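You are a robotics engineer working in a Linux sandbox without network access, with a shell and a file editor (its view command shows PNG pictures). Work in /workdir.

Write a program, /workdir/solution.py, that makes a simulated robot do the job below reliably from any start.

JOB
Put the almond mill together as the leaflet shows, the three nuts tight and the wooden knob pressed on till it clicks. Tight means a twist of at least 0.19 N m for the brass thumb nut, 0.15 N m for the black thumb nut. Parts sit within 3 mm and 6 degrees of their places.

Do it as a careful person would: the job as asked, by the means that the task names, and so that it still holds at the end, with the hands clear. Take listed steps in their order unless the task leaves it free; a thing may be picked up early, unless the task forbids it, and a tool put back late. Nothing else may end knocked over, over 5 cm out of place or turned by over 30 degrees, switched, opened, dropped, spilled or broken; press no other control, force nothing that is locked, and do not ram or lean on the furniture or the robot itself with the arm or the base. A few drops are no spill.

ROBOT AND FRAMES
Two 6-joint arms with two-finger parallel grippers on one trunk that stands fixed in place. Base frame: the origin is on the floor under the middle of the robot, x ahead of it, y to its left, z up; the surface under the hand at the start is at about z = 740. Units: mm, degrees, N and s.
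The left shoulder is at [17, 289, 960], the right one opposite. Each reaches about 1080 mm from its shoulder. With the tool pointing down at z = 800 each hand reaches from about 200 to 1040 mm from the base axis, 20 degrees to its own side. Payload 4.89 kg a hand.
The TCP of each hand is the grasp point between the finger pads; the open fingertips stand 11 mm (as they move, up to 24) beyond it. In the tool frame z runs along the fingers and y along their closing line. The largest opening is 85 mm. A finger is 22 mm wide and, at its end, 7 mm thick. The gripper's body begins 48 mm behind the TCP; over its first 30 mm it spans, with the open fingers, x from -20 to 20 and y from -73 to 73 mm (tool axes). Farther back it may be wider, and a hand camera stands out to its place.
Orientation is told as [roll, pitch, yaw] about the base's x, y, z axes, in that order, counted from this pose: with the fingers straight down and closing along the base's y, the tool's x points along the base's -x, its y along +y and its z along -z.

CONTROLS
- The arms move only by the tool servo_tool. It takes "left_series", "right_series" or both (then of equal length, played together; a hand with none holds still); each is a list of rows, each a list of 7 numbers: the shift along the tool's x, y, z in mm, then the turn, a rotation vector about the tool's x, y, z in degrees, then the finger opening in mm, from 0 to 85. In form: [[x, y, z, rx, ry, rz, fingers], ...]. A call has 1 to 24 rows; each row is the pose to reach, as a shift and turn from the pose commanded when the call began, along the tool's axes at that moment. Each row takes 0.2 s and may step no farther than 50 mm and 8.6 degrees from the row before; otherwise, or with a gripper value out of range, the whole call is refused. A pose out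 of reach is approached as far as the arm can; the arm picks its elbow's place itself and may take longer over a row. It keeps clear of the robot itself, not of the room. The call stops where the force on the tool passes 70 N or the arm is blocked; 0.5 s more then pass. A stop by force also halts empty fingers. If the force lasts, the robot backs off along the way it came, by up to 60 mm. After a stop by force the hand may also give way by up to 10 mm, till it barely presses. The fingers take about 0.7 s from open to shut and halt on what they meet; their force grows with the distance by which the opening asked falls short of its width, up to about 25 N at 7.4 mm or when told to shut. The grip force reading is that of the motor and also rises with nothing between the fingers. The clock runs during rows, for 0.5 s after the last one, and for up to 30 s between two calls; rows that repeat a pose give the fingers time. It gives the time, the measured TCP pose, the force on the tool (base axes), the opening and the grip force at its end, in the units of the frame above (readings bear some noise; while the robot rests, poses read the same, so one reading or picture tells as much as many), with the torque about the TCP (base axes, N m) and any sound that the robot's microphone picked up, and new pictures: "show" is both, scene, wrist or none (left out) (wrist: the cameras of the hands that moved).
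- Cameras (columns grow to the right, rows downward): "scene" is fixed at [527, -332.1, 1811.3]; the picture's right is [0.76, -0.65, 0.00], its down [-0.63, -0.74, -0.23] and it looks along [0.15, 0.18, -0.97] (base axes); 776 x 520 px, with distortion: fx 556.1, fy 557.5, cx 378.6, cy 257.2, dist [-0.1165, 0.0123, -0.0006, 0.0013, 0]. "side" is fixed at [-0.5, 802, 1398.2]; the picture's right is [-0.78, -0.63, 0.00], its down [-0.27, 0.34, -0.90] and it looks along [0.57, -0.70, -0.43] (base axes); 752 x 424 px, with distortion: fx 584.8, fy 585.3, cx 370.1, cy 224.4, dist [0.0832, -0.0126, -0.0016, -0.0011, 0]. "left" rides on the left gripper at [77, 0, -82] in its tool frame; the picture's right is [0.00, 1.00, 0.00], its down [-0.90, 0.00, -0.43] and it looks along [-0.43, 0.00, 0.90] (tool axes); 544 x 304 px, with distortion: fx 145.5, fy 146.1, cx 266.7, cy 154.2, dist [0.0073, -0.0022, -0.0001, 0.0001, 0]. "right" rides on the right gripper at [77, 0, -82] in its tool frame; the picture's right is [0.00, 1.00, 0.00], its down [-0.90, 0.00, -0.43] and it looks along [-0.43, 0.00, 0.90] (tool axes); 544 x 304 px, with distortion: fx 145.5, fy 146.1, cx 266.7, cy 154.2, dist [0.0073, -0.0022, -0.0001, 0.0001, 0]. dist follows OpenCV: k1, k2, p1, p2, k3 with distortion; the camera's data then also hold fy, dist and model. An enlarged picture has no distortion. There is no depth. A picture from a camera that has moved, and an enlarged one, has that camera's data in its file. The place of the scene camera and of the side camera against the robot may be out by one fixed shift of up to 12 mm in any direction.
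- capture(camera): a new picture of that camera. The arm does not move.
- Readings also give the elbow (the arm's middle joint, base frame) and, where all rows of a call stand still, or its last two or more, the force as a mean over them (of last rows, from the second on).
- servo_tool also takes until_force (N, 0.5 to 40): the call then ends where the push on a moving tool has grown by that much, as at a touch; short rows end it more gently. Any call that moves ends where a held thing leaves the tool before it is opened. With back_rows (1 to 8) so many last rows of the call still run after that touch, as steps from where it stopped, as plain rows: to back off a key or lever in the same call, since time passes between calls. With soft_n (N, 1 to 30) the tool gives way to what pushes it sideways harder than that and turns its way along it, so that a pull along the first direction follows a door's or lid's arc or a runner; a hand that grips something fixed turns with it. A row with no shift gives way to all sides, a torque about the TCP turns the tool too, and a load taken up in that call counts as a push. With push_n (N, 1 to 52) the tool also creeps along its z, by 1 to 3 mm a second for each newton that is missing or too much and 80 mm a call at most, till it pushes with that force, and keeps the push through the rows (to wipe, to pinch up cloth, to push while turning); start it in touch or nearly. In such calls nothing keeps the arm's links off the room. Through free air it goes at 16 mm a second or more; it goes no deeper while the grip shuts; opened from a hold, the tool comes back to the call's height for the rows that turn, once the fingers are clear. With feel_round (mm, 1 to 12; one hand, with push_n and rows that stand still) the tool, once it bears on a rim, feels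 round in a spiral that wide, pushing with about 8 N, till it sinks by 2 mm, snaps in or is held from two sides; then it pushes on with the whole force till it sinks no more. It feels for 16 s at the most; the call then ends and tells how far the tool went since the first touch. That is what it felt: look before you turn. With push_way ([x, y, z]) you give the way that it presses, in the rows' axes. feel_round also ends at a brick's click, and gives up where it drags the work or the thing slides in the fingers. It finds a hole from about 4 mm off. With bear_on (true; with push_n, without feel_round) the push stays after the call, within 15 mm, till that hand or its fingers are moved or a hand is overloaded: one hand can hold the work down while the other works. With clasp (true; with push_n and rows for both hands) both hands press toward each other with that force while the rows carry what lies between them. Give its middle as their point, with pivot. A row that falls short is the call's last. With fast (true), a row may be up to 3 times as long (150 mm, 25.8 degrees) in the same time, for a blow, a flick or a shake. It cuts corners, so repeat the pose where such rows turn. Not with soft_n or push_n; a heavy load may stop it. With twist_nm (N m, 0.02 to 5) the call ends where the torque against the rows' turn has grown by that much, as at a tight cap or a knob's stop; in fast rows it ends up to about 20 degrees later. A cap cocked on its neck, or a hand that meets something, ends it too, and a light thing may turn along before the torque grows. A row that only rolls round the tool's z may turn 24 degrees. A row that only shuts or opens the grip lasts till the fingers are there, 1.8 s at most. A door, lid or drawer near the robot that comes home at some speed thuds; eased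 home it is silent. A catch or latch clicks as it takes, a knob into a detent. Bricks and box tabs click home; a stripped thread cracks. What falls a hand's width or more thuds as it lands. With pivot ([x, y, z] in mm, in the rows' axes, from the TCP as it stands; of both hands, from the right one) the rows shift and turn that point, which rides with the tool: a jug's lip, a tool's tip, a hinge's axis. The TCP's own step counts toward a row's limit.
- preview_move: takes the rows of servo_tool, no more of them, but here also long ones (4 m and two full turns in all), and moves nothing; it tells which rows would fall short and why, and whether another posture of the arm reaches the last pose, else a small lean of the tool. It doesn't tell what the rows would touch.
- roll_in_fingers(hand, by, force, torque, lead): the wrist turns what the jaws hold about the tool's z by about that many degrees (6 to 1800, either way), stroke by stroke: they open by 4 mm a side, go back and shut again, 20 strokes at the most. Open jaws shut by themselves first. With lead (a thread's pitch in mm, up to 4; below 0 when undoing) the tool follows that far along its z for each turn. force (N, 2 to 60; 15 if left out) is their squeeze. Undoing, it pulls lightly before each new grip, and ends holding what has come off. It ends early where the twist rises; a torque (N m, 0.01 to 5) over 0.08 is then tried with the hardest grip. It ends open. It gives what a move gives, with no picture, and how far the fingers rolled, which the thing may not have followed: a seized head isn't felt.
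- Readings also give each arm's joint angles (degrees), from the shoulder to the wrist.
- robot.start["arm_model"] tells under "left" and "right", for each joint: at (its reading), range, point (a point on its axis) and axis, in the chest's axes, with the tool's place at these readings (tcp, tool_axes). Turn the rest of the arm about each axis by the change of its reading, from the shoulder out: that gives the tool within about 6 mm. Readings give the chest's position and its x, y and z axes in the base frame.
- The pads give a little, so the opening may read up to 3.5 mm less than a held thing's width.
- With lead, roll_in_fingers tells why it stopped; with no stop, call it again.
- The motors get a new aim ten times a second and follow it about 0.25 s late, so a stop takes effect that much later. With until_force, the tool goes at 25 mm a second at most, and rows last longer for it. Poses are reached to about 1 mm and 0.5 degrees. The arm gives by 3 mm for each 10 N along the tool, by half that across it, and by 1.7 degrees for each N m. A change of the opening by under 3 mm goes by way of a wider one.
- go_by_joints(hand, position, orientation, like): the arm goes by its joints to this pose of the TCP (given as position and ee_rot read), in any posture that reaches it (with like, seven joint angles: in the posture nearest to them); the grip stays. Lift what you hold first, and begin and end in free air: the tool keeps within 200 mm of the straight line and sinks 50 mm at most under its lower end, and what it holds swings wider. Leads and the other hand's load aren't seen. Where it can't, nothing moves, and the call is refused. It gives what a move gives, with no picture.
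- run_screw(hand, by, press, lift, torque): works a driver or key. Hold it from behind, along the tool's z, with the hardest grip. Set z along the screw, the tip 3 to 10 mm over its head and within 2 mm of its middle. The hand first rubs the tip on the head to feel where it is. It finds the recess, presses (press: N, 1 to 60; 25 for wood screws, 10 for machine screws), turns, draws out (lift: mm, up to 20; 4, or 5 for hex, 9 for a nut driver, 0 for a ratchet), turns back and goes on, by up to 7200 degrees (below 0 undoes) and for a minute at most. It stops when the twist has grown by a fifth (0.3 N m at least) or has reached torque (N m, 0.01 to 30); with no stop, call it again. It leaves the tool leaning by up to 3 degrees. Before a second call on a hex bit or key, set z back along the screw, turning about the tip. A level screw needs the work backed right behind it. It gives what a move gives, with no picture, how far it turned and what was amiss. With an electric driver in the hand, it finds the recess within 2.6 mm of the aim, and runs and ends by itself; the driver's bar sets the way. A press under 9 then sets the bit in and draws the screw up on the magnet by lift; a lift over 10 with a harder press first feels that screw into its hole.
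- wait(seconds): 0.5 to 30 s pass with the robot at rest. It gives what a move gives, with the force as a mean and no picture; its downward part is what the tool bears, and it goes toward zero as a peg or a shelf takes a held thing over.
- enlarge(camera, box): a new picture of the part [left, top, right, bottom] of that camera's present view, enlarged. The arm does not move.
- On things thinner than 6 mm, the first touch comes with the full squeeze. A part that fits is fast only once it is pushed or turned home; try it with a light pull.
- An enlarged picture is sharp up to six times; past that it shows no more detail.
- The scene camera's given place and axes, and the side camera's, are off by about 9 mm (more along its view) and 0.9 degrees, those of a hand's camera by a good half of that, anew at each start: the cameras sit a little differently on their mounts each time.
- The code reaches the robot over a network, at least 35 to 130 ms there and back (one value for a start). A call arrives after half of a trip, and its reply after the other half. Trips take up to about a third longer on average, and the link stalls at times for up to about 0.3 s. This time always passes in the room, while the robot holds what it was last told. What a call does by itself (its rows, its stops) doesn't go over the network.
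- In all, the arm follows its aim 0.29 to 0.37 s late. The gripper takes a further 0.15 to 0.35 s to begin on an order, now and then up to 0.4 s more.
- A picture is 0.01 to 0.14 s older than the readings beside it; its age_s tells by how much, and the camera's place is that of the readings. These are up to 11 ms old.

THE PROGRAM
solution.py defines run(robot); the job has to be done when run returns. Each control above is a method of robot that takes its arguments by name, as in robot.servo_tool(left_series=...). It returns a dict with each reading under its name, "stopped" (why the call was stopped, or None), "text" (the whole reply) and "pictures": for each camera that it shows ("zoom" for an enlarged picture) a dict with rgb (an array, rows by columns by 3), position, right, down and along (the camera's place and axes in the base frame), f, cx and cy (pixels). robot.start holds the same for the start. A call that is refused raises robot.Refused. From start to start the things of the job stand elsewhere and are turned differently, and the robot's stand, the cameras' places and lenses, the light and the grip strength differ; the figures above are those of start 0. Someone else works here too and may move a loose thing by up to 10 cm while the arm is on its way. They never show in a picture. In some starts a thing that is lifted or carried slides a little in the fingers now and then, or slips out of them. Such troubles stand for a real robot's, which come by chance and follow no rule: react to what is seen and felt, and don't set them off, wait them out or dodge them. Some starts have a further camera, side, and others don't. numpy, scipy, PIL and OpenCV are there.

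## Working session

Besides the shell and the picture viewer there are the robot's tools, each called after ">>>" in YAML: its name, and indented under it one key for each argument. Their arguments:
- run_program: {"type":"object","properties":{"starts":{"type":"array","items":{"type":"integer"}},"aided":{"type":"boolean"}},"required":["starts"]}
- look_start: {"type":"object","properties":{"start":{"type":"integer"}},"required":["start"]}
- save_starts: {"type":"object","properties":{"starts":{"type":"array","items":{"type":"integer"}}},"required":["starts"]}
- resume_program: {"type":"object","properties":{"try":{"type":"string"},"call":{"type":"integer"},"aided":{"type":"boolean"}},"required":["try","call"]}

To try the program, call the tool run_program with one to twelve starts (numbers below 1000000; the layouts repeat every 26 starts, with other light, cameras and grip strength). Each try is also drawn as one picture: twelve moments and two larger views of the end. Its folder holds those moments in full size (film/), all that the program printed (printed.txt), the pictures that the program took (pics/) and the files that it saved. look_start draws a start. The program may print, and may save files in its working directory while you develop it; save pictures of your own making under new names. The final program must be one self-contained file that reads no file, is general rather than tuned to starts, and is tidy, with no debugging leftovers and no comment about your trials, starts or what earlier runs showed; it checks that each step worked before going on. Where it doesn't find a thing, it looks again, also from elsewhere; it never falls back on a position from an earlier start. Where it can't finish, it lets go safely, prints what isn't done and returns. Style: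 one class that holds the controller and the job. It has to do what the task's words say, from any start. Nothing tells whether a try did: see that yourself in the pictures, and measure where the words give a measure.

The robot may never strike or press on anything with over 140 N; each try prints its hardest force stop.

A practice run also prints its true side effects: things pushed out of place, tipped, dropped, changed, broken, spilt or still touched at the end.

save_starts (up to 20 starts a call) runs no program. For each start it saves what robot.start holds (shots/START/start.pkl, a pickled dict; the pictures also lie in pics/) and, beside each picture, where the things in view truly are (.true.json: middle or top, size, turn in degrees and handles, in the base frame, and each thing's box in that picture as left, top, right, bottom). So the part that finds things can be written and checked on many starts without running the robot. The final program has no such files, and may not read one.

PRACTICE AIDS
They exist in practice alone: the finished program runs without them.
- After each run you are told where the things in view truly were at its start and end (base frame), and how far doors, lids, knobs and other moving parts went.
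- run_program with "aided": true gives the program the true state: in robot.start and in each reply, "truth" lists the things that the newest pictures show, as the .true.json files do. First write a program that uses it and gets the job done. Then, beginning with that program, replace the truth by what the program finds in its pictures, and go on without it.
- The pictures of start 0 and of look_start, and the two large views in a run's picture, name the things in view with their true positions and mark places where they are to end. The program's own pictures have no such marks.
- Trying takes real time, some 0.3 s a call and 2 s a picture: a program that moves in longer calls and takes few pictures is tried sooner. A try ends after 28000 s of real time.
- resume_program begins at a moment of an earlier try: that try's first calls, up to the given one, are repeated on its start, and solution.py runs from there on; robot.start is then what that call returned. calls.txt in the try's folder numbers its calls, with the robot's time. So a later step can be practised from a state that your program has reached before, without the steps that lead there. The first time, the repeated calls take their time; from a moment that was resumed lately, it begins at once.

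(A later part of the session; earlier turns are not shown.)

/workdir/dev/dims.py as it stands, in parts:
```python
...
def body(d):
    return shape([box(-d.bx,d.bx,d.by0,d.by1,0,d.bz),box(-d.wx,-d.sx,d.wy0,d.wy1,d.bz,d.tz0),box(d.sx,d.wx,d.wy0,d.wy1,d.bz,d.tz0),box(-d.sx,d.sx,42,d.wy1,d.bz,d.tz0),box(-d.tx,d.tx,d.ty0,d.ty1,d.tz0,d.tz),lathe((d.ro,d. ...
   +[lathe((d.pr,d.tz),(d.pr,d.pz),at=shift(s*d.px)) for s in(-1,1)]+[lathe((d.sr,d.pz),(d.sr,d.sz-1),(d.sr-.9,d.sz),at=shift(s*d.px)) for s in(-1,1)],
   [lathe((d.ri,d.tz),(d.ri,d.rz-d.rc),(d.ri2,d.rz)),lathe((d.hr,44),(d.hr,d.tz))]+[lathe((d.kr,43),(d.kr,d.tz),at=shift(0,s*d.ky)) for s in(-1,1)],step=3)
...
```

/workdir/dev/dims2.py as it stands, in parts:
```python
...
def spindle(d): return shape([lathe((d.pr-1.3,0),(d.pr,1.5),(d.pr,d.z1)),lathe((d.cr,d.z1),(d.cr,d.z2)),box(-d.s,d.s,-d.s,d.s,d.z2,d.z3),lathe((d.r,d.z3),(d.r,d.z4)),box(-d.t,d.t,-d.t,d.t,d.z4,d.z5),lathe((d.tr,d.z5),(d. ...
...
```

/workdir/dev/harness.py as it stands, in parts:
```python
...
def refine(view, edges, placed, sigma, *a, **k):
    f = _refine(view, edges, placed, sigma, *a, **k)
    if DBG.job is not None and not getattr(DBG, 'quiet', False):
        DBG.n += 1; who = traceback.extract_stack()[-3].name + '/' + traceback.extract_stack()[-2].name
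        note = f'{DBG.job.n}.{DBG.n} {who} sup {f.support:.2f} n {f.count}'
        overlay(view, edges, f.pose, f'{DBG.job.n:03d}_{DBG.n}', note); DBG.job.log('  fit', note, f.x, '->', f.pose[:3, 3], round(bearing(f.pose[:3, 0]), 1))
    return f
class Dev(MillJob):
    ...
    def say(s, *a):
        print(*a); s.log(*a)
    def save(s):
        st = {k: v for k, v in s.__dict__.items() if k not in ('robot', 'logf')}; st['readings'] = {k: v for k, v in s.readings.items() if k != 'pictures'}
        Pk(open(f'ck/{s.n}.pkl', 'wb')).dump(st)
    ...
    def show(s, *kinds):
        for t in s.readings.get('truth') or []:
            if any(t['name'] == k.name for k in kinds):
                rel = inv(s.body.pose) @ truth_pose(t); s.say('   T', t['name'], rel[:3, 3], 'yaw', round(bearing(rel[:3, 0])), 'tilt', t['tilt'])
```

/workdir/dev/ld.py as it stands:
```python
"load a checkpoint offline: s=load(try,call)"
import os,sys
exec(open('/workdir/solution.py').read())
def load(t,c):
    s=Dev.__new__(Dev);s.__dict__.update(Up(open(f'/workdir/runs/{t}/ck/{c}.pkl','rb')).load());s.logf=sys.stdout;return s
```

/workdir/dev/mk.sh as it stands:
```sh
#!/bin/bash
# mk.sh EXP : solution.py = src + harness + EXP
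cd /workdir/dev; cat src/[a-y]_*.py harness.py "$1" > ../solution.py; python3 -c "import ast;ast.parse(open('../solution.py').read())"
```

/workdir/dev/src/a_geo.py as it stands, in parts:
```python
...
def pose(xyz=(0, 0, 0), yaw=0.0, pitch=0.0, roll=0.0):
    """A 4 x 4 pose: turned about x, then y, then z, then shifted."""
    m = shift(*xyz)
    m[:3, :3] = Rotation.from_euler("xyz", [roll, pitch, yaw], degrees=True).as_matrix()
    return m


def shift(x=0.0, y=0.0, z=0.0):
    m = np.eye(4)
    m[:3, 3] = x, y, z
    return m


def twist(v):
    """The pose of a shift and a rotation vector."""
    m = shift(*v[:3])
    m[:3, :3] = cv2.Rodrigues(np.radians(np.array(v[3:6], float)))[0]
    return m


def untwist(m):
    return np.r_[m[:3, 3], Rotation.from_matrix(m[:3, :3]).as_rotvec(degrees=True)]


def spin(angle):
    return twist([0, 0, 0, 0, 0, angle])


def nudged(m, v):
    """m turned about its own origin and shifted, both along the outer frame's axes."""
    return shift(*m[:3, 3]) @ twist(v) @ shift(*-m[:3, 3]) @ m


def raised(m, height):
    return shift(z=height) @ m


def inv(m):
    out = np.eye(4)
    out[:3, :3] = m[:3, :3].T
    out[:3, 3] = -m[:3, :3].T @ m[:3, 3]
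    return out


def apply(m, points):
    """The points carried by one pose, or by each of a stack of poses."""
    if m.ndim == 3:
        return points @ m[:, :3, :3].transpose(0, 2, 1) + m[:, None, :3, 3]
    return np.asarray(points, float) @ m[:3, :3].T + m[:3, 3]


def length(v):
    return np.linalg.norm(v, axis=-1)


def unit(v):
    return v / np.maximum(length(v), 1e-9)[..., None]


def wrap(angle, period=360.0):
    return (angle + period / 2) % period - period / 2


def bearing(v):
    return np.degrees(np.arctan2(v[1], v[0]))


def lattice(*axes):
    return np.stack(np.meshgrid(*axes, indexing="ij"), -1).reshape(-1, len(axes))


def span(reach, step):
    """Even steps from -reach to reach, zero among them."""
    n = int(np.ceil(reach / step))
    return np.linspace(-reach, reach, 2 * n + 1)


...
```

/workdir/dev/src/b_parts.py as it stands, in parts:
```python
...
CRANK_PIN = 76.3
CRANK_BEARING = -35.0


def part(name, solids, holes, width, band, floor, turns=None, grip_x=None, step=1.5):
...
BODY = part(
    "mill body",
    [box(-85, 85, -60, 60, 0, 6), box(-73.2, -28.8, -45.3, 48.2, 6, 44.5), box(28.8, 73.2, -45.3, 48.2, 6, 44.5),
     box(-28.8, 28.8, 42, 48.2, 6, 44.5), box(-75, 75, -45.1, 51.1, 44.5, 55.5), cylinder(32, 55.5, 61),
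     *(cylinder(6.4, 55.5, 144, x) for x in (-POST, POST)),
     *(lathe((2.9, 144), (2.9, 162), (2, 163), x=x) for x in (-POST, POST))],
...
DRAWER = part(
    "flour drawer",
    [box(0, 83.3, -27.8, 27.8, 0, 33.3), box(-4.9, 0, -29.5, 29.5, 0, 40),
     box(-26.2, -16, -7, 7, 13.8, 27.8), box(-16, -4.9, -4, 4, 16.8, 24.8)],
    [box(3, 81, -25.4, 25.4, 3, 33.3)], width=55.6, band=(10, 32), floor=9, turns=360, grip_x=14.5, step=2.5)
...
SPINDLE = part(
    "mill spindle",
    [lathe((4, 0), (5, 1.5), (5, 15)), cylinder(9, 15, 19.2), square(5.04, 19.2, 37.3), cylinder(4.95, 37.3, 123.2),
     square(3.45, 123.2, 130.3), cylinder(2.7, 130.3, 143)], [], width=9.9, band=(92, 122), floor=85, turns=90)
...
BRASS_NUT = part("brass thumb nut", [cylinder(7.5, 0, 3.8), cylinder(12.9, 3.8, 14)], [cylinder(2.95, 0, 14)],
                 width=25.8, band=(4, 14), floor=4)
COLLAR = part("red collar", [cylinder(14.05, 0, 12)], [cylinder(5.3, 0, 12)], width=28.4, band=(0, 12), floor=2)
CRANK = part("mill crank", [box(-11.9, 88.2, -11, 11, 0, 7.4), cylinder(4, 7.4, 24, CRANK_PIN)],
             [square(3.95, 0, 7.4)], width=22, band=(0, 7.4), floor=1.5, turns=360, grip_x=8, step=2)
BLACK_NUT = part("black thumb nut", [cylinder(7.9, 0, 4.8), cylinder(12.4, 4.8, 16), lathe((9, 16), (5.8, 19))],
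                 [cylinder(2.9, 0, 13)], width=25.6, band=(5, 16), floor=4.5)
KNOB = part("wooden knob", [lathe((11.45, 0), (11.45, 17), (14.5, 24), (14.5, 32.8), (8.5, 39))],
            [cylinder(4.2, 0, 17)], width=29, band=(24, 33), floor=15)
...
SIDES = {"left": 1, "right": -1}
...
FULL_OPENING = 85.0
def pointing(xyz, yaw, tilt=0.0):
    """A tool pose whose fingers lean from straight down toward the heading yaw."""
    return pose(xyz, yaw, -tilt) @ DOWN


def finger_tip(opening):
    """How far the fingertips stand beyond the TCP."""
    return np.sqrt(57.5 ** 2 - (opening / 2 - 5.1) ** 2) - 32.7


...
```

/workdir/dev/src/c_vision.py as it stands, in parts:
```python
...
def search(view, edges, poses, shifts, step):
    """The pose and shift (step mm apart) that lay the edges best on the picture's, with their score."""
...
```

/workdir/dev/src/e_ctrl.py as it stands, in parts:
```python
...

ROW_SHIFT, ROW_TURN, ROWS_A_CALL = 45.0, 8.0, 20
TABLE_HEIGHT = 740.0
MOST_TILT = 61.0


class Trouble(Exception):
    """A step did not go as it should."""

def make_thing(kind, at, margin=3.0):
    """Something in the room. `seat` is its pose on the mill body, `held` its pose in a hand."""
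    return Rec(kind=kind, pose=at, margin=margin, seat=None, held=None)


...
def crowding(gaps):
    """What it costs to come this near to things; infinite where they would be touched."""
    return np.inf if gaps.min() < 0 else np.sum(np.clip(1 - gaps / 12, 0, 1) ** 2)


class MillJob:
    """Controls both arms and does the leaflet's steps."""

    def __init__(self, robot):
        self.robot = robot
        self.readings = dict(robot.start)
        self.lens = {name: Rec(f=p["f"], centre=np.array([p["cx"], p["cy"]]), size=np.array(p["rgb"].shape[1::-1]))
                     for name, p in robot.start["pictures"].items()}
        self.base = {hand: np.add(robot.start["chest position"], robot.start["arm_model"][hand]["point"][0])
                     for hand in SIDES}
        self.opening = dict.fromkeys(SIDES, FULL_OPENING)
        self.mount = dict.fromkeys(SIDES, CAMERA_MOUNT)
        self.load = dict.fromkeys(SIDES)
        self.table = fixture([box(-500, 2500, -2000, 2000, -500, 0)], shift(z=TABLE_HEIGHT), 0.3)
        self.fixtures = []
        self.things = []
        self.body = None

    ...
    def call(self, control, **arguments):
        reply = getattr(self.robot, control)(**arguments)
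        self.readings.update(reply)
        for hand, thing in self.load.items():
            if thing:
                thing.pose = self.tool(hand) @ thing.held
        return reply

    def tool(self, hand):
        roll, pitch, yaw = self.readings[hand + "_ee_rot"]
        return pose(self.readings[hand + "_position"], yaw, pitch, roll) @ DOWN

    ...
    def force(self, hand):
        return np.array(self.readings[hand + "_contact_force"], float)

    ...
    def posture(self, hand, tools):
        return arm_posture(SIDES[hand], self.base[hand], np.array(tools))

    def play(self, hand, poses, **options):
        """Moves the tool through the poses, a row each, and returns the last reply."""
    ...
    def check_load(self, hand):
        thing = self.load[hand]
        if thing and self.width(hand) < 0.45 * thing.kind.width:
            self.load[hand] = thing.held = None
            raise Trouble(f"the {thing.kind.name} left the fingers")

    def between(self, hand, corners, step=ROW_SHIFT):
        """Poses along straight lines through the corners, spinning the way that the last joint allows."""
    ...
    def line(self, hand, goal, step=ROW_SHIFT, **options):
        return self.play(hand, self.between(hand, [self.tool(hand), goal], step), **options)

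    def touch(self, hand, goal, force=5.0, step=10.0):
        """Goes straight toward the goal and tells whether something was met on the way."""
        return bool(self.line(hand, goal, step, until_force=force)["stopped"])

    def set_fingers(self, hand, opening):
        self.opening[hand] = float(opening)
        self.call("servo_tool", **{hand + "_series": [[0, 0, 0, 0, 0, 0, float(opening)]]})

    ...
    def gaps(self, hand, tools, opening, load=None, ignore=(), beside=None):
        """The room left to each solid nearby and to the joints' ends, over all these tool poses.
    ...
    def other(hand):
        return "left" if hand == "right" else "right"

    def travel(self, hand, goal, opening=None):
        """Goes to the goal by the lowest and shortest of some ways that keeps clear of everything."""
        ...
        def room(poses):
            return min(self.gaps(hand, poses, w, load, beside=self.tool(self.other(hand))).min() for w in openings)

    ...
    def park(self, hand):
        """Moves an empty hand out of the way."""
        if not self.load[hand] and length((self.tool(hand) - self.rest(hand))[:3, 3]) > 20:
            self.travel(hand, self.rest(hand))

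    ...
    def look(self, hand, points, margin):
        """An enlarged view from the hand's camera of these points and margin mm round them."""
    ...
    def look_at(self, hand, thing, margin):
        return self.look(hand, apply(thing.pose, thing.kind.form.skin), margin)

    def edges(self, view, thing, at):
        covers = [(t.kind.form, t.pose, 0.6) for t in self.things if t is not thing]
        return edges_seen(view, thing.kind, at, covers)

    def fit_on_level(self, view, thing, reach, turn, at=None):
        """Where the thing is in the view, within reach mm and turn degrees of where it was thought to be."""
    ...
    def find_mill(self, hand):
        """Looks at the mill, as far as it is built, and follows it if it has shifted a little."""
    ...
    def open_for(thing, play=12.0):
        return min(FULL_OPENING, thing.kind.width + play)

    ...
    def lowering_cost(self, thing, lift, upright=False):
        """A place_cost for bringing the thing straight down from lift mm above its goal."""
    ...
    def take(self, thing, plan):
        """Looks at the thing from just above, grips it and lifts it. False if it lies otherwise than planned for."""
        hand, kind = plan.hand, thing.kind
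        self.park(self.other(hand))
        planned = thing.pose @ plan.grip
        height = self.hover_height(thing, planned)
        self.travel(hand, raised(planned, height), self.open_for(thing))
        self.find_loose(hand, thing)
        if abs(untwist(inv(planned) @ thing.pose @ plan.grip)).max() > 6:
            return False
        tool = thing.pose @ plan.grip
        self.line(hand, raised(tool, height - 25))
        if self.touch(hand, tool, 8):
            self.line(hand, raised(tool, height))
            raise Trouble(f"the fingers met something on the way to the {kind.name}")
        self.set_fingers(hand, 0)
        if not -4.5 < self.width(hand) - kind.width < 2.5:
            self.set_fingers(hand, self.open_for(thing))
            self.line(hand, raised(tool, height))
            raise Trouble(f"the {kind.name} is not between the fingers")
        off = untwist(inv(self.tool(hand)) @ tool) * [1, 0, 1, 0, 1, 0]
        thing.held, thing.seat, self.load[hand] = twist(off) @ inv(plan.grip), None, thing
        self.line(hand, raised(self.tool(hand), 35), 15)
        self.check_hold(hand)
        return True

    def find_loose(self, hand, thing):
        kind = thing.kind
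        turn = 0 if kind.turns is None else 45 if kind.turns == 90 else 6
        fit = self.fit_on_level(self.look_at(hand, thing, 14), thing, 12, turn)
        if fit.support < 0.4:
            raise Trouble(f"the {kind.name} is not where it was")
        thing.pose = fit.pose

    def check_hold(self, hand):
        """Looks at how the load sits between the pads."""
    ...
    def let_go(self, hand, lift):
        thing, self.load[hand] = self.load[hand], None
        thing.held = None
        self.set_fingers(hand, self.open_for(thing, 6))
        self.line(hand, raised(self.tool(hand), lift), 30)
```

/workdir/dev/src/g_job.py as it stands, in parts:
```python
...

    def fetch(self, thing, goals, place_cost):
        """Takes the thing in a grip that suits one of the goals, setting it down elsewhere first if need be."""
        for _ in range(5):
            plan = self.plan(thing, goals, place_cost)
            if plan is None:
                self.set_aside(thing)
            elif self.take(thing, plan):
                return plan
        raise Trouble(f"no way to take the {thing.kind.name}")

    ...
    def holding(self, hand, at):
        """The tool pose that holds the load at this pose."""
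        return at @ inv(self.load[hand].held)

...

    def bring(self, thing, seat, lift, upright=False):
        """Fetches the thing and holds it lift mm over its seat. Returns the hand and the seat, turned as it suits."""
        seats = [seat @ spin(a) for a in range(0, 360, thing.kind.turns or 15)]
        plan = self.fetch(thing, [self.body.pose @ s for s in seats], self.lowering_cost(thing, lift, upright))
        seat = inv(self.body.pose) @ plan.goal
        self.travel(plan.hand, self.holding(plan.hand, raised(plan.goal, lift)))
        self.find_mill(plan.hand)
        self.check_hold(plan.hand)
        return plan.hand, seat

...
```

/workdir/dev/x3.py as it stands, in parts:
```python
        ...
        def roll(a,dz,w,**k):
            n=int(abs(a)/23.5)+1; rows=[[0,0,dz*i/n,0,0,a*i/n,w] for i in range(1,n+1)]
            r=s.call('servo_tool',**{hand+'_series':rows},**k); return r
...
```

View /workdir/dev/a.png

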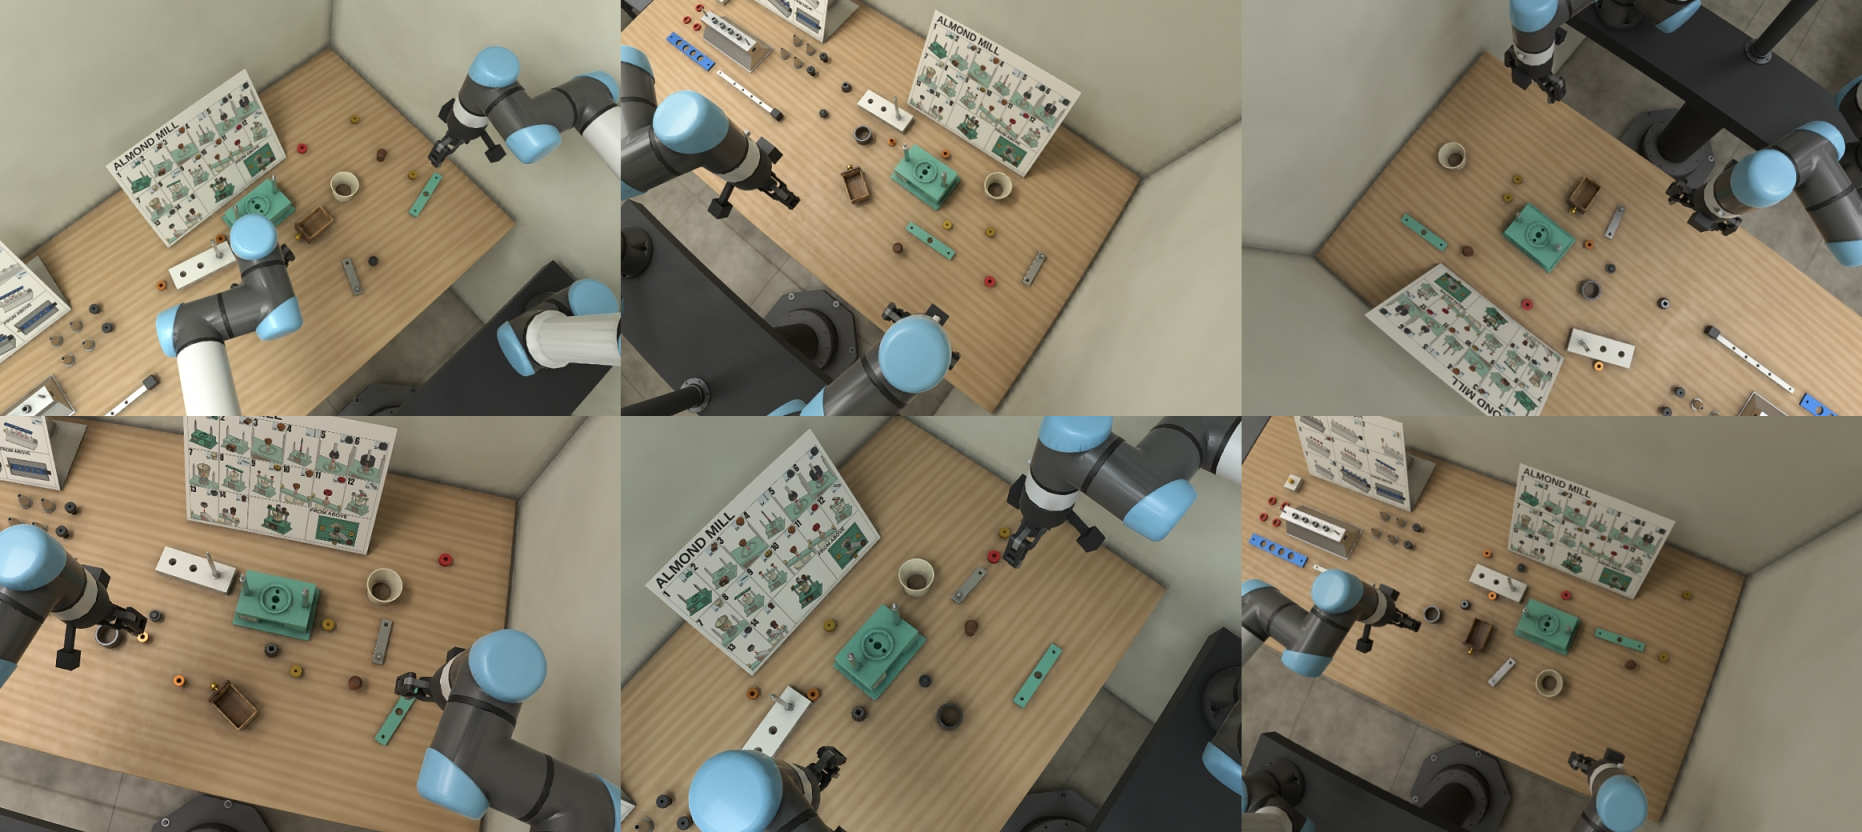

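```bash
cd /workdir/dev; cp -r src src_v0; python3 - <<'E'
import re
p='src/e_ctrl.py'; s=open(p).read()
s=s.replace("""        self.load = dict.fromkeys(SIDES)
""","""        self.load = dict.fromkeys(SIDES)
        self.free_force = dict.fromkeys(SIDES)
""")
s=s.replace("""    def set_fingers(self, hand, opening):""","""    def roll(self, hand, angle, feed=0.0, **options):
        \"\"\"Turns the tool about its own axis, moving it along that by feed mm.\"\"\"
        n = int(abs(angle) / ROW_ROLL) + 1
        rows = [[0, 0, float(feed * k / n), 0, 0, float(angle * k / n), self.opening[hand]] for k in range(1, n + 1)]
        return self.call("servo_tool", **{hand + "_series": rows}, **options)

    def set_fingers(self, hand, opening):""")
s=s.replace("ROW_SHIFT, ROW_TURN, ROWS_A_CALL = 45.0, 8.0, 20","ROW_SHIFT, ROW_TURN, ROW_ROLL, ROWS_A_CALL = 45.0, 8.0, 23.5, 20")
open(p,'w').write(s)
p='src/b_parts.py'; s=open(p).read()
s=s.replace("""CRANK_BEARING = -35.0
""","""CRANK_BEARING = -35.0
DRAWER_SEAT = pose((0, -45.3, 6), 90)
""")
open(p,'w').write(s)
p='src/g_job.py'; s=open(p).read()
s=s[:s.index("    def bring(")]
s+='''    def loose(self, kind):
        """The loose part of this kind that lies nearest to the body."""
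        found = [t for t in self.things if t.kind is kind and t.seat is None]
        if not found:
            raise Trouble(f"no {kind.name} is in sight")
        return min(found, key=lambda t: length((t.pose - self.body.pose)[:3, 3]) - 1000 * t.pose[2, 2])

    def built(self, kind):
        return next(t for t in self.things if t.kind is kind and t.seat is not None)

    def hold_over(self, hand, seat, lift):
        """Carries the load to lift mm over its seat and takes fresh bearings there."""
        self.travel(hand, self.holding(hand, raised(self.body.pose @ seat, lift)))
        self.find_mill(hand)
        self.check_hold(hand)
        self.tare(hand)

    def bring(self, kind, seat, lift, upright=False):
        """Fetches a part and holds it over its seat. Returns the hand and the seat, turned as it suits."""
        thing = self.loose(kind)
        goals = [self.body.pose @ seat @ spin(a) for a in range(0, 360, kind.turns or 15)]
        plan = self.fetch(thing, goals, self.lowering_cost(thing, lift, upright))
        seat = inv(self.body.pose) @ plan.goal
        self.hold_over(plan.hand, seat, lift)
        return plan.hand, seat

    # ------------------------------------------------------------ feeling parts into place

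    def tare(self, hand):
        self.call("wait", seconds=0.5)
        self.free_force[hand] = self.force(hand)

    def aim(self, hand, goal, point=(0, 0, 0), back=UP):
        """Brings a point of the tool to its place, as exactly as the joints resolve across the way back."""
        self.line(hand, shift(*3 * back) @ goal)
        for k in range(4):
            miss = apply(goal, point) - apply(self.tool(hand), point)
            if k and length(np.cross(miss, back)) < 0.3:
                break
            self.line(hand, shift(*miss + 2 * (k % 2) * back) @ self.tool(hand))

    def probe(self, hand, step):
        """Moves the tool by so little that it cannot press hard, and returns the push that it then meets."""
        goal = shift(*step) @ self.tool(hand)
        self.play(hand, self.between(hand, [self.tool(hand), goal], 3) + [goal] * 2)
        return (self.free_force[hand] - self.force(hand)) @ unit(step)

    def to_go(self, hand, at, back=UP):
        """How far the load still is from this pose, along the way back."""
        return (self.load[hand].pose - at)[:3, 3] @ back

    def advance(self, hand, at, short, back=UP):
        """Moves the load straight on until it is short mm from this pose."""
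        way = self.to_go(hand, at, back) - short
        if way > 2 and self.touch(hand, shift(*-way * back) @ self.tool(hand), 6):
            raise Trouble(f"the {self.load[hand].kind.name} met something")

    def feel_past(self, hand, at, catch, turns=(), back=UP):
        """Eases the load past a rim that lies catch mm before its place, and returns that place as it was felt."""
        thing = self.load[hand]
        across = unit(np.cross(back, [0.6, 0.8, 0] if back[2] else UP))
        ring = [np.cos(a) * across + np.sin(a) * np.cross(back, across) for a in np.radians([0, 180, 60, 240, 120, 300])]
        tries = [np.zeros(6), *([0, 0, 0, 0, 0, a] for a in turns), *([*r * d, 0, 0, 0] for r in (0.9, 1.8) for d in ring)]
        self.advance(hand, at, catch + 6, back)
        for change in tries:
            tried = nudged(at, change)
            self.aim(hand, self.holding(hand, shift(*(catch + 2.5) * back) @ tried), thing.held[:3, 3], back)
            step = self.to_go(hand, at, back) - catch + 1.6
            for _ in range(4):
                if self.probe(hand, -step * back) > 4.2:
                    break
                if self.to_go(hand, at, back) < catch - 2.8:
                    return tried
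                step = 2.0
            self.line(hand, shift(*7 * back) @ self.tool(hand))
            self.check_hold(hand)
        raise Trouble(f"the {thing.kind.name} does not go on")

    def press_home(self, hand, at, back=UP):
        """Takes the load the last of the way and makes sure that it bears on its seat."""
        self.advance(hand, at, 3, back)
        step = self.to_go(hand, at, back) + 1.0
        for _ in range(3):
            if self.probe(hand, -step * back) > 2:
                break
            step = 1.4
        if abs(self.to_go(hand, at, back)) > 2:
            raise Trouble(f"the {self.load[hand].kind.name} does not reach its seat")

    def settle(self, thing, seat):
        thing.seat, thing.pose, thing.margin = seat, self.body.pose @ seat, 1.0

    def check_seated(self, hand, thing):
        """Looks whether the part is in its place, and notes how it is turned."""
        view, kind = self.look_at(hand, thing, 8), thing.kind
        at = self.fit_on_level(view, thing, 3, 15 if kind.turns == 90 else 0).pose
        fit = refine(view, self.edges(view, thing, at), lambda x: at @ twist(x), [1, 1, 1, 1, 1, 1 if kind.turns else 0])
        off = untwist(inv(thing.pose) @ fit.pose)
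        self.say("  seen", kind.name, off, round(fit.support, 2), fit.count)  # DEV
        if kind.turns == 90:
            self.settle(thing, thing.seat @ spin(off[5]))

    def stack(self, kind, seat, entry, catches, turns=()):
        """Lowers a part onto its seat. It is clear entry mm above that, and could catch at the heights given."""
        hand, seat = self.bring(kind, seat, entry + 25)
        thing, at = self.load[hand], self.body.pose @ seat
        self.line(hand, self.holding(hand, raised(at, entry + 6)))
        for catch in catches:
            at = self.feel_past(hand, at, catch, turns if catch == catches[-1] else ())
        self.press_home(hand, at)
        self.let_go(hand, entry + 35)
        self.settle(thing, seat @ spin(untwist(inv(self.body.pose @ seat) @ at)[5]))
        self.check_seated(hand, thing)

    # ------------------------------------------------------------ the drawer

    def drawer_cost(self, drawer, ignore=()):
        """A place_cost for bringing the drawer down before its slot and sliding it half in."""
        def cost(hand, goal, grip):
            stroke = [goal @ shift(x, 0, z) @ grip for x, z in ((-91, 60), (-91, 30), (-91, 2), (-65, 2), (-36, 2))]
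            if self.posture(hand, stroke).room.min() < 0:
                return np.inf
            load = Rec(kind=DRAWER, held=inv(grip))
            return (crowding(self.gaps(hand, stroke, self.open_for(drawer, 6), ignore=[drawer, *ignore]))
                    + crowding(self.gaps(hand, stroke, DRAWER.width, load, ignore=[drawer, self.body, *ignore])))
        return cost

    def slide_drawer_in(self):
        drawer = self.loose(DRAWER)
        hand = self.fetch(drawer, [self.body.pose @ DRAWER_SEAT], self.drawer_cost(drawer)).hand
        self.hold_over(hand, DRAWER_SEAT @ shift(-91), 60)
        at = self.body.pose @ DRAWER_SEAT @ shift(z=2.2)
        back = -at[:3, 0]
        self.line(hand, self.holding(hand, at @ shift(-91, 0, 45)))
        self.advance(hand, at @ shift(-91), 0)
        at = self.feel_past(hand, at, 83.3, back=back)
        self.advance(hand, at, 36, back)
        self.probe(hand, -2 * UP)
        self.let_go(hand, 55)
        self.settle(drawer, DRAWER_SEAT @ shift(-36))

    def find_drawer(self, hand):
        """Looks at how far the drawer stands out of its slot."""
        drawer = self.built(DRAWER)
        self.find_mill(hand)
        view, at = self.look_at(hand, drawer, 8), drawer.pose
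        at = search(view, self.edges(view, drawer, at), [at], span(8, 0.5)[:, None] * at[:3, 0], 0.5)[0]
        fit = refine(view, self.edges(view, drawer, at), lambda x: at @ twist(x), [2, 0.7, 0.5, 0.3, 1, 1])
        if fit.support < 0.4:
            raise Trouble("the flour drawer is not in its slot")
        self.settle(drawer, inv(self.body.pose) @ fit.pose)
        self.say("  drawer", untwist(inv(DRAWER_SEAT) @ drawer.seat), fit.support)  # DEV
        return -(inv(DRAWER_SEAT) @ drawer.seat)[0, 3]

    def shut_drawer(self):
        """Takes the drawer by its knob and eases it home."""
        def cost(choice):
            hand, grip = choice
            stroke = [drawer.pose @ shift(z=45) @ grip, drawer.pose @ grip, self.body.pose @ DRAWER_SEAT @ grip]
            return (crowding(self.gaps(hand, stroke, 26, ignore=[drawer])) + 3 * (1 + grip[2, 2])
                    + length((stroke[0] - self.tool(hand))[:3, 3]) / 300 + 0.5 * (grip[0, 0] > 0))

        drawer = self.built(DRAWER)
        grips = [pointing((-22, 0, 20.8), around, sign * tilt) @ shift(z=8 - finger_tip(14))
                 for tilt in (0, 15, 30, 45) for around, sign in ((0, 1), (180, -1))]
        hand, grip = cheapest(product(SIDES, grips), cost, "no way to reach the drawer's knob")
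        self.park(self.other(hand))
        self.travel(hand, raised(drawer.pose @ grip, 45), 26)
        self.find_drawer(hand)
        self.close_on(hand, drawer, drawer.pose @ grip, 45 * UP, 14)
        self.tare(hand)
        home = self.body.pose @ DRAWER_SEAT
        self.press_home(hand, home, -home[:3, 0])
        self.let_go(hand, 45)
        self.settle(drawer, DRAWER_SEAT)
        if self.find_drawer(hand) > 1.8:
            raise Trouble("the flour drawer is not shut")

    # ------------------------------------------------------------ the nuts

    def start_nut(self, hand, seat, entry, thread):
        """Slips the nut over its stud as far as the thread, and centres the open fingers round it."""
        nut, at = self.load[hand], self.body.pose @ seat
        self.line(hand, self.holding(hand, raised(at, entry + 6)))
        self.press_home(hand, raised(self.feel_past(hand, at, entry), thread))
        self.let_go(hand, 3)
        self.settle(nut, seat)
        self.aim(hand, self.nut_grip(nut, bearing(-self.tool(hand)[:3, 0]), thread))
        return nut

    @staticmethod
    def nut_grip(nut, yaw, height=0.0):
        return pointing(apply(nut.pose, [0, 0, height + nut.kind.floor + finger_tip(nut.kind.width)]), yaw)

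    def tighten(self, hand, nut, torque):
        """Runs the nut down in long strokes of the wrist, then pulls it up to the torque."""
        width = nut.kind.width
        for _ in range(12):
            self.roll(hand, self.posture(hand, [self.tool(hand)]).roll[0] - STROKE / 2)
            self.set_fingers(hand, width - 6)
            if abs(self.width(hand) - width) > 3:
                raise Trouble(f"the {nut.kind.name} is not between the fingers")
            feed = np.clip((self.tool(hand) - self.nut_grip(nut, 0))[2, 3], 0, PITCH * STROKE / 360)
            if self.roll(hand, STROKE, feed, twist_nm=0.08)["stopped"]:
                reply = self.call("roll_in_fingers", hand=hand, by=200, torque=torque, lead=PITCH)
                if "torque asked" in (reply["stopped"] or ""):
                    self.opening[hand] = self.width(hand)
                    return
            self.set_fingers(hand, width + 8)
        raise Trouble(f"the {nut.kind.name} does not get tight")

    def fit_brass_nut(self, post):
        hand, seat = self.bring(BRASS_NUT, shift(post, 0, 152), 36, upright=True)
        nut = self.start_nut(hand, seat, 11, 6)
        self.tighten(hand, nut, BRASS_TORQUE)
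        self.line(hand, raised(self.tool(hand), 45))
        self.find_mill(hand)
        self.check_seated(hand, nut)

    # ------------------------------------------------------------ crank, black nut and knob

    def plan_steadying(self, at, hands=SIDES):
        """The best way to hold the far end of the crank at this pose while the other hand turns the black nut."""
        def cost(choice):
            hand, grip = choice
            turner, hub = self.other(hand), apply(at, [0, 0, 38])
            stroke = [at @ grip @ shift(z=-d) for d in (0, 25, 50)]
            own = crowding(self.gaps(hand, stroke, 36, ignore=[t for t in self.things if t.kind is CRANK]))
            if own == np.inf:
                return own
            heading = self.posture(turner, [pointing(hub, 0)]).heading[0]
            sweep = [pointing(hub + h * UP, heading + a) for a in span(160, 20) for h in (0, 30)]
            mill = [t for t in self.things if t.seat is not None]
            return own + crowding(self.gaps(turner, sweep, 38, ignore=mill, beside=stroke[0])) + 3 * (1 + grip[2, 2])

        grips = [pointing((74, 0, 3.7), around, sign * tilt) @ shift(z=12 - finger_tip(CRANK.width))
                 for tilt in (55, 65, 75) for around, sign in ((0, -1), (180, 1))]
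        return min((Rec(cost=cost(c), hand=c[0], grip=c[1]) for c in product(hands, grips)), key=lambda p: p.cost)

    def fit_crank(self):
        square_end = self.built(SPINDLE).seat @ shift(z=123.5)
        seats = sorted((square_end @ spin(a) for a in range(0, 360, 90)),
                       key=lambda s: abs(wrap(bearing(s[:3, 0]) - CRANK_BEARING)))
        seat = next((s for s in seats if self.plan_steadying(self.body.pose @ s).cost < np.inf), None)
        if seat is None:
            raise Trouble("no hand could steady the crank")
        self.stack(CRANK, seat, 20, [19, 6.8], turns=(10, -10, 20, -20, 30, -30))

    def find_crank(self, hand, turn):
        """Looks at how the crank is turned, and returns its pose as it droops on the spindle."""
        def drooping(x):
            return crank.pose @ spin(x[0]) @ pose((14, 0, 0), pitch=x[1]) @ shift(-14)

        crank = self.built(CRANK)
        sweep = np.vstack([apply(drooping((a, 0)), CRANK.form.skin) for a in span(turn, 30)])
        view = self.look(hand, sweep, 12)
        best = None, -1.0
        for around in span(turn - 10, 20):
            choices = lattice(around + span(10, 1), np.arange(0, 14, 1.5))
            poses = [drooping(x) for x in choices]
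            at, score = search(view, self.edges(view, crank, drooping((around, 4))), poses, np.zeros((1, 3)), 1.0)
            if score > best[1]:
                best = at, score
        at = best[0]
        fit = refine(view, self.edges(view, crank, at), lambda x: at @ twist(x), [1, 1, 0.7, 1, 2, 2])
        self.say("  crank", untwist(inv(crank.pose) @ fit.pose), fit.support, best[1])  # DEV
        if fit.support < 0.4:
            raise Trouble("the crank is not on the spindle")
        self.settle(crank, pose((0, 0, crank.seat[2, 3]), bearing((inv(self.body.pose) @ fit.pose)[:3, 0])))
        return fit.pose

    def fit_black_nut(self):
        """One hand holds the crank level, so that the spindle cannot turn, while the other screws the nut on."""
        crank, nut = self.built(CRANK), self.loose(BLACK_NUT)
        steady = self.plan_steadying(crank.pose)
        hand, helper = self.other(steady.hand), steady.hand
        goals = [self.body.pose @ shift(z=180.4) @ spin(a) for a in range(0, 360, 15)]
        plan = self.fetch(nut, goals, self.lowering_cost(nut, 37, upright=True), [hand])
        seat = inv(self.body.pose) @ plan.goal
        self.hold_over(hand, seat, 70)
        drooping = self.find_crank(hand, 20)
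        self.travel(helper, drooping @ steady.grip @ shift(z=-50), 36)
        self.close_on(helper, crank, drooping @ steady.grip, -50 * (drooping @ steady.grip)[:3, 2], CRANK.width)
        self.line(helper, self.holding(helper, self.body.pose @ crank.seat), 3)
        self.hold_over(hand, seat, 37)
        self.start_nut(hand, seat, 12.2, 7.3)
        self.tighten(hand, nut, BLACK_TORQUE)
        self.line(hand, raised(self.tool(hand), 45))
        self.let_go(helper, 0)
        self.line(helper, self.tool(helper) @ shift(z=-50))
        self.park(helper)
        self.find_mill(hand)
        self.check_seated(hand, nut)
        self.find_crank(hand, 20)

'''
s=s.replace('''    def fetch(self, thing, goals, place_cost):''','''    def fetch(self, thing, goals, place_cost, hands=SIDES):''').replace('''            plan = self.plan(thing, goals, place_cost)
            if plan is None:
                self.set_aside''','''            plan = self.plan(thing, goals, place_cost, hands)
            if plan is None:
                self.set_aside''')
open(p,'w').write(s)
p='src/e_ctrl.py'; s=open(p).read()
a=s.index("        tool = thing.pose @ plan.grip\n        self.line(hand, raised(tool, height - 25))"); b=s.index("        self.line(hand, raised(self.tool(hand), 35), 15)")
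s=s[:a]+'''        self.close_on(hand, thing, thing.pose @ plan.grip, height * UP, kind.width)
        thing.seat = None
'''+s[b:]
s=s.replace('''    def find_loose(self, hand, thing):''','''    def close_on(self, hand, thing, tool, back, width):
        """Comes up to the tool pose from back, and shuts the fingers on the thing where it is this wide."""
        opening = self.opening[hand]
        self.line(hand, shift(*back - 25 * unit(back)) @ tool)
        met = self.touch(hand, tool, 8)
        if not met:
            self.set_fingers(hand, 0)
        if met or not -4.5 < self.width(hand) - width < 2.5:
            self.set_fingers(hand, opening)
            self.line(hand, shift(*back) @ tool)
            raise Trouble(f"the fingers did not get hold of the {thing.kind.name}")
        off = untwist(inv(self.tool(hand)) @ tool) * [1, 0, 1, 0, 1, 0]
        thing.held, thing.gripped, self.load[hand] = twist(off) @ inv(tool) @ thing.pose, width, thing

    def find_loose(self, hand, thing):''')
s=s.replace("0.45 * thing.kind.width","0.45 * thing.gripped")
s=s.replace("""        self.set_fingers(hand, self.open_for(thing, 6))
        self.line(hand, raised(self.tool(hand), lift), 30)""","""        self.set_fingers(hand, min(thing.gripped + 7, FULL_OPENING))
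        if lift:
            self.line(hand, raised(self.tool(hand), lift), 30)""")
s=s.replace("seat=None, held=None)","seat=None, held=None, gripped=None)")
s=s.replace('''MOST_TILT = 61.0
''','''MOST_TILT = 61.0
UP = np.array([0.0, 0.0, 1.0])
PITCH, STROKE = 1.0, 320.0
BRASS_TORQUE, BLACK_TORQUE = 0.27, 0.23
''')
s=s.replace('''class MillJob:''','''def cheapest(choices, cost, complaint):
    least, choice = min(((cost(c), c) for c in choices), key=lambda pair: pair[0], default=(np.inf, None))
    if least == np.inf:
        raise Trouble(complaint)
    return choice


class MillJob:''')
open(p,'w').write(s)
p='src/g_job.py'; s=open(p).read()
s=s.replace('''        self.close_on(helper, crank, drooping @ steady.grip,''','''        crank.pose = drooping
        self.close_on(helper, crank, drooping @ steady.grip,''')
open(p,'w').write(s)
E
cat > x4.py <<'E'
RESUME=[('013_start0',317)]
def run(robot):
    s=Dev(robot); s.body.seat=shift(); s.free_force=dict.fromkeys(SIDES)
    try:
        s.fit_crank(); s.say('crank done',s.n); s.show(CRANK,COLLAR)
        s.fit_black_nut(); s.say('nut done',s.n); s.show(CRANK,COLLAR,BLACK_NUT,SPINDLE)
        hand,seat=s.bring(KNOB,s.built(CRANK).seat@shift(CRANK_PIN,0,7.4),42); s.say('knob held',s.n,s.readings[hand+'_ee_rot'])
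        at=s.body.pose@seat
        s.line(hand,s.holding(hand,raised(at,23)))
        at=s.feel_past(hand,at,16.6); s.say('knob on',s.n)
        for k in range(12):
            f=s.probe(hand,-2.5*UP); s.say(s.n,round(s.to_go(hand,at),1),round(f,1),s.last[-60:])
            if f>35 or 'click' in s.last: break
        s.let_go(hand,50); s.look_at(hand,s.built(CRANK),30); s.show(KNOB,CRANK,BODY)
    except Exception: s.say(traceback.format_exc()[-700:])
    s.save()
E
./mk.sh x4.py; cat > /tmp/t.py <<'E'
exec(open('/workdir/dev/ld.py').read())
s=load('013_start0',317); s.body.seat=shift()
print(bearing(s.built(SPINDLE).seat[:3,0]))
for a in (-35,55,145,-125):
    t=time.time();p=s.plan_steadying(s.body.pose@shift(z=173)@spin(a)); print(a,p.cost,p.hand,p.grip[:3,2],p.grip[:3,0],time.time()-t)
E
python3 /tmp/t.py
```

```text
-92.73390711881412
-35 3.4195338265985136 right [-0.82  0.   -0.57] [ 0.57 -0.   -0.82] 0.10889220237731934
55 inf left [-0.82  0.   -0.57] [-0.57  0.    0.82] 0.005209445953369141
145 2.2027108124794497 left [-0.82  0.   -0.57] [ 0.57 -0.   -0.82] 0.5294878482818604
-125 1.8603494455850238 left [-0.82  0.   -0.57] [ 0.57 -0.   -0.82] 0.4004387855529785
```

```bash
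cd /workdir/dev; cat > /tmp/t.py <<'E'
exec(open('/workdir/dev/ld.py').read())
s=load('013_start0',317); s.body.seat=shift()
for a in (-2.7,87,177,-92.7):
    t=time.time();p=s.plan_steadying(s.body.pose@shift(z=173)@spin(a)); print(a,p.cost,p.hand,p.grip[:3,2],p.grip[:3,0],time.time()-t)
E
python3 /tmp/t.py; grep -n "crank" /workdir/runs/013_start0/log.txt | head -5 | cut -c1-200; sed -i 's/^        s.fit_crank(); s.say/        sp=s.built(SPINDLE); s.stack(CRANK,sp.seat@shift(z=123.5),20,[19,6.8],turns=(10,-10,20,-20)); s.say/' x4.py; ./mk.sh x4.py
```

```text
-2.7 inf left [-0.82  0.   -0.57] [-0.57  0.    0.82] 0.004967212677001953
87 1.972759168375464 left [-0.82  0.   -0.57] [ 0.57 -0.   -0.82] 0.19248390197753906
177 2.672473230242362 left [-0.82  0.   -0.57] [ 0.57 -0.   -0.82] 0.31606626510620117
-92.7 2.230416356430759 right [-0.82  0.   -0.57] [ 0.57 -0.   -0.82] 0.25466227531433105
91:mill crank right tool [-0.2, -0.3, 153.9] call 328
110:   T mill crank [  0.5   -1.12 163.95] yaw -4 tilt 7
146:   T mill crank [ -1.45  -2.17 158.95] yaw -158 tilt 11
153:   T mill crank [ -2.62  -1.96 157.95] yaw -157 tilt 11
160:   T mill crank [ -1.45  -2.17 158.95] yaw -158 tilt 11
```

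>>> resume_program:
  try: "013_start0"
  call: 317
  aided: true

```text
start 0: the program ran to its end; ended at 955 s after 247 calls; force stops 0; side effects: none; picture: runs/014_start0/film.png
truly, at the start (base frame, mm): mill body middle [743.0, -94.0, 821.0], turned -24.0 degrees; flour drawer middle [464.0, -58.0, 760.0], turned 51.0 degrees; bronze bush middle [797.0, 253.0, 748.0], turned 73.0 degrees; mill spindle middle [729.0, 118.0, 816.0], turned -83.0 degrees; grinding cone middle [613.0, 177.0, 751.0], turned -108.0 degrees; grinding ring middle [577.0, 51.0, 755.0], turned 11.0 degrees; mill hopper middle [715.0, -263.0, 766.0], turned 157.0 degrees; mill bridge middle [871.0, -442.0, 744.0], turned -18.0 degrees; bronze bush middle [863.0, 212.0, 748.0], turned 158.0 degrees; red collar middle [616.0, -473.0, 746.0], turned -64.0 degrees; mill crank middle [591.0, -291.0, 752.0], turned -138.0 degrees; brass thumb nut middle [663.0, -571.0, 747.0], turned 122.0 degrees; brass thumb nut middle [572.0, -65.0, 747.0], turned 179.0 degrees; black thumb nut middle [540.0, -379.0, 749.0], turned -25.0 degrees; wooden knob middle [677.0, -424.0, 759.0], turned 151.0 degrees; parts block middle [723.0, 167.0, 750.0], turned -83.0 degrees
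truly, at the end (base frame, mm): mill body middle [744.0, -94.0, 821.0], turned -24.0 degrees; flour drawer middle [464.0, -58.0, 760.0], turned 51.0 degrees; mill spindle middle [743.0, -95.0, 861.0], turned -121.0 degrees; grinding cone middle [743.0, -93.0, 820.0], turned -123.0 degrees; grinding ring middle [743.0, -93.0, 811.0], turned 7.0 degrees; mill hopper middle [743.0, -93.0, 844.0], turned -174.0 degrees; mill bridge middle [743.0, -94.0, 888.0], turned -24.0 degrees; bronze bush middle [743.0, -95.0, 892.0], turned 141.0 degrees; red collar middle [743.0, -95.0, 907.0], turned -39.0 degrees; mill crank middle [727.0, -131.0, 925.0], turned -113.0 degrees; brass thumb nut middle [800.0, -119.0, 899.0], turned 122.0 degrees; brass thumb nut middle [687.0, -69.0, 899.0], turned -180.0 degrees; black thumb nut middle [742.0, -96.0, 931.0], turned -78.0 degrees; wooden knob middle [712.0, -166.0, 939.0], turned 140.0 degrees; leaflet middle [968.0, -133.0, 873.0], turned -89.0 degrees; parts block middle [723.0, 167.0, 750.0], turned -83.0 degrees
  seen mill crank [-0.89  0.07  0.36  0.03  0.08  0.27] 0.7 143
crank done 346
   T red collar [ -0.34  -0.17 160.95] yaw -1 tilt 0
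   T mill crank [  0.09  -1.9  156.95] yaw -92 tilt 12
  crank [ 0.63  0.28  3.3  -0.33 13.49  1.23] 0.8342541436464088 0.4137496594467066
  seen black thumb nut [-1.16 -1.57 -0.15 -0.02  0.17 -0.  ] 0.68 152
  crank [-0.21  0.06  0.01  0.03 -0.02 -0.11] 0.6568047337278107 0.2814033123931503
nut done 433
   T mill spindle [-0.   -1.07 49.95] yaw -98 tilt 1
   T red collar [ -0.    -1.07 160.95] yaw -6 tilt 0
   T mill crank [ -0.63  -1.86 172.95] yaw -91 tilt 1
   T black thumb nut [ -0.92  -1.47 180.95] yaw -56 tilt 1
knob held 445 [0.3, 0.3, 139.9]
knob on 549
550 10.8 -0.8  0.7, 139.8] F[-0.4, 0.2, -0.3] T[0.0, -0.02, -0.02] w28.4  
551 7.9 -0.2 3, 0.7, 139.8] F[-0.3, 0.3, 0.3] T[0.05, 0.0, -0.02] w28.4  
552 5.7 -1.6  0.7, 139.8] F[-0.6, 0.1, -1.1] T[0.03, 0.01, -0.01] w28.4  
553 2.4 -1.4 0.7, 139.8] F[-0.3, 0.0, -0.9] T[0.01, -0.02, -0.01] w28.4  
554 1.2 0.5  0.7, 139.8] F[-0.3, -1.7, 1.0] T[0.03, 0.01, -0.02] w28.4  
555 -0.2 3.7 8] F[-0.8, -0.5, 4.2] T[0.18, -0.08, 0.0] w28.4  heard: snap
556 -0.4 8.0 0, 0.8, 139.9] F[-0.6, -0.6, 8.5] T[0.09, 0.0, 0.02] w28.4  
557 -0.6 13.7 1.0, 139.8] F[-1.4, -1.8, 14.2] T[0.0, -0.01, -0.01] w28.4  
558 -1.3 15.9 .0, 139.9] F[-1.7, -1.3, 16.4] T[-0.01, -0.02, 0.04] w28.4  
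559 -3.5 16.8 .1, 139.8] F[-1.3, -2.6, 17.3] T[-0.03, -0.01, 0.01] w28.4  
560 -6.0 17.5 1.1, 139.8] F[-2.0, -5.6, 18.0] T[-0.05, -0.01, 0.0] w28.4  
561 -8.6 17.2 .1, 139.8] F[-2.2, -4.9, 17.7] T[-0.06, -0.02, 0.02] w28.4  
   T mill body [ 0.41  0.24 -0.05] yaw 0 tilt 0
   T mill crank [ -0.76  -2.38 171.95] yaw -89 tilt 1
   T wooden knob [ -0.02 -78.55 179.95] yaw 164 tilt 1
```

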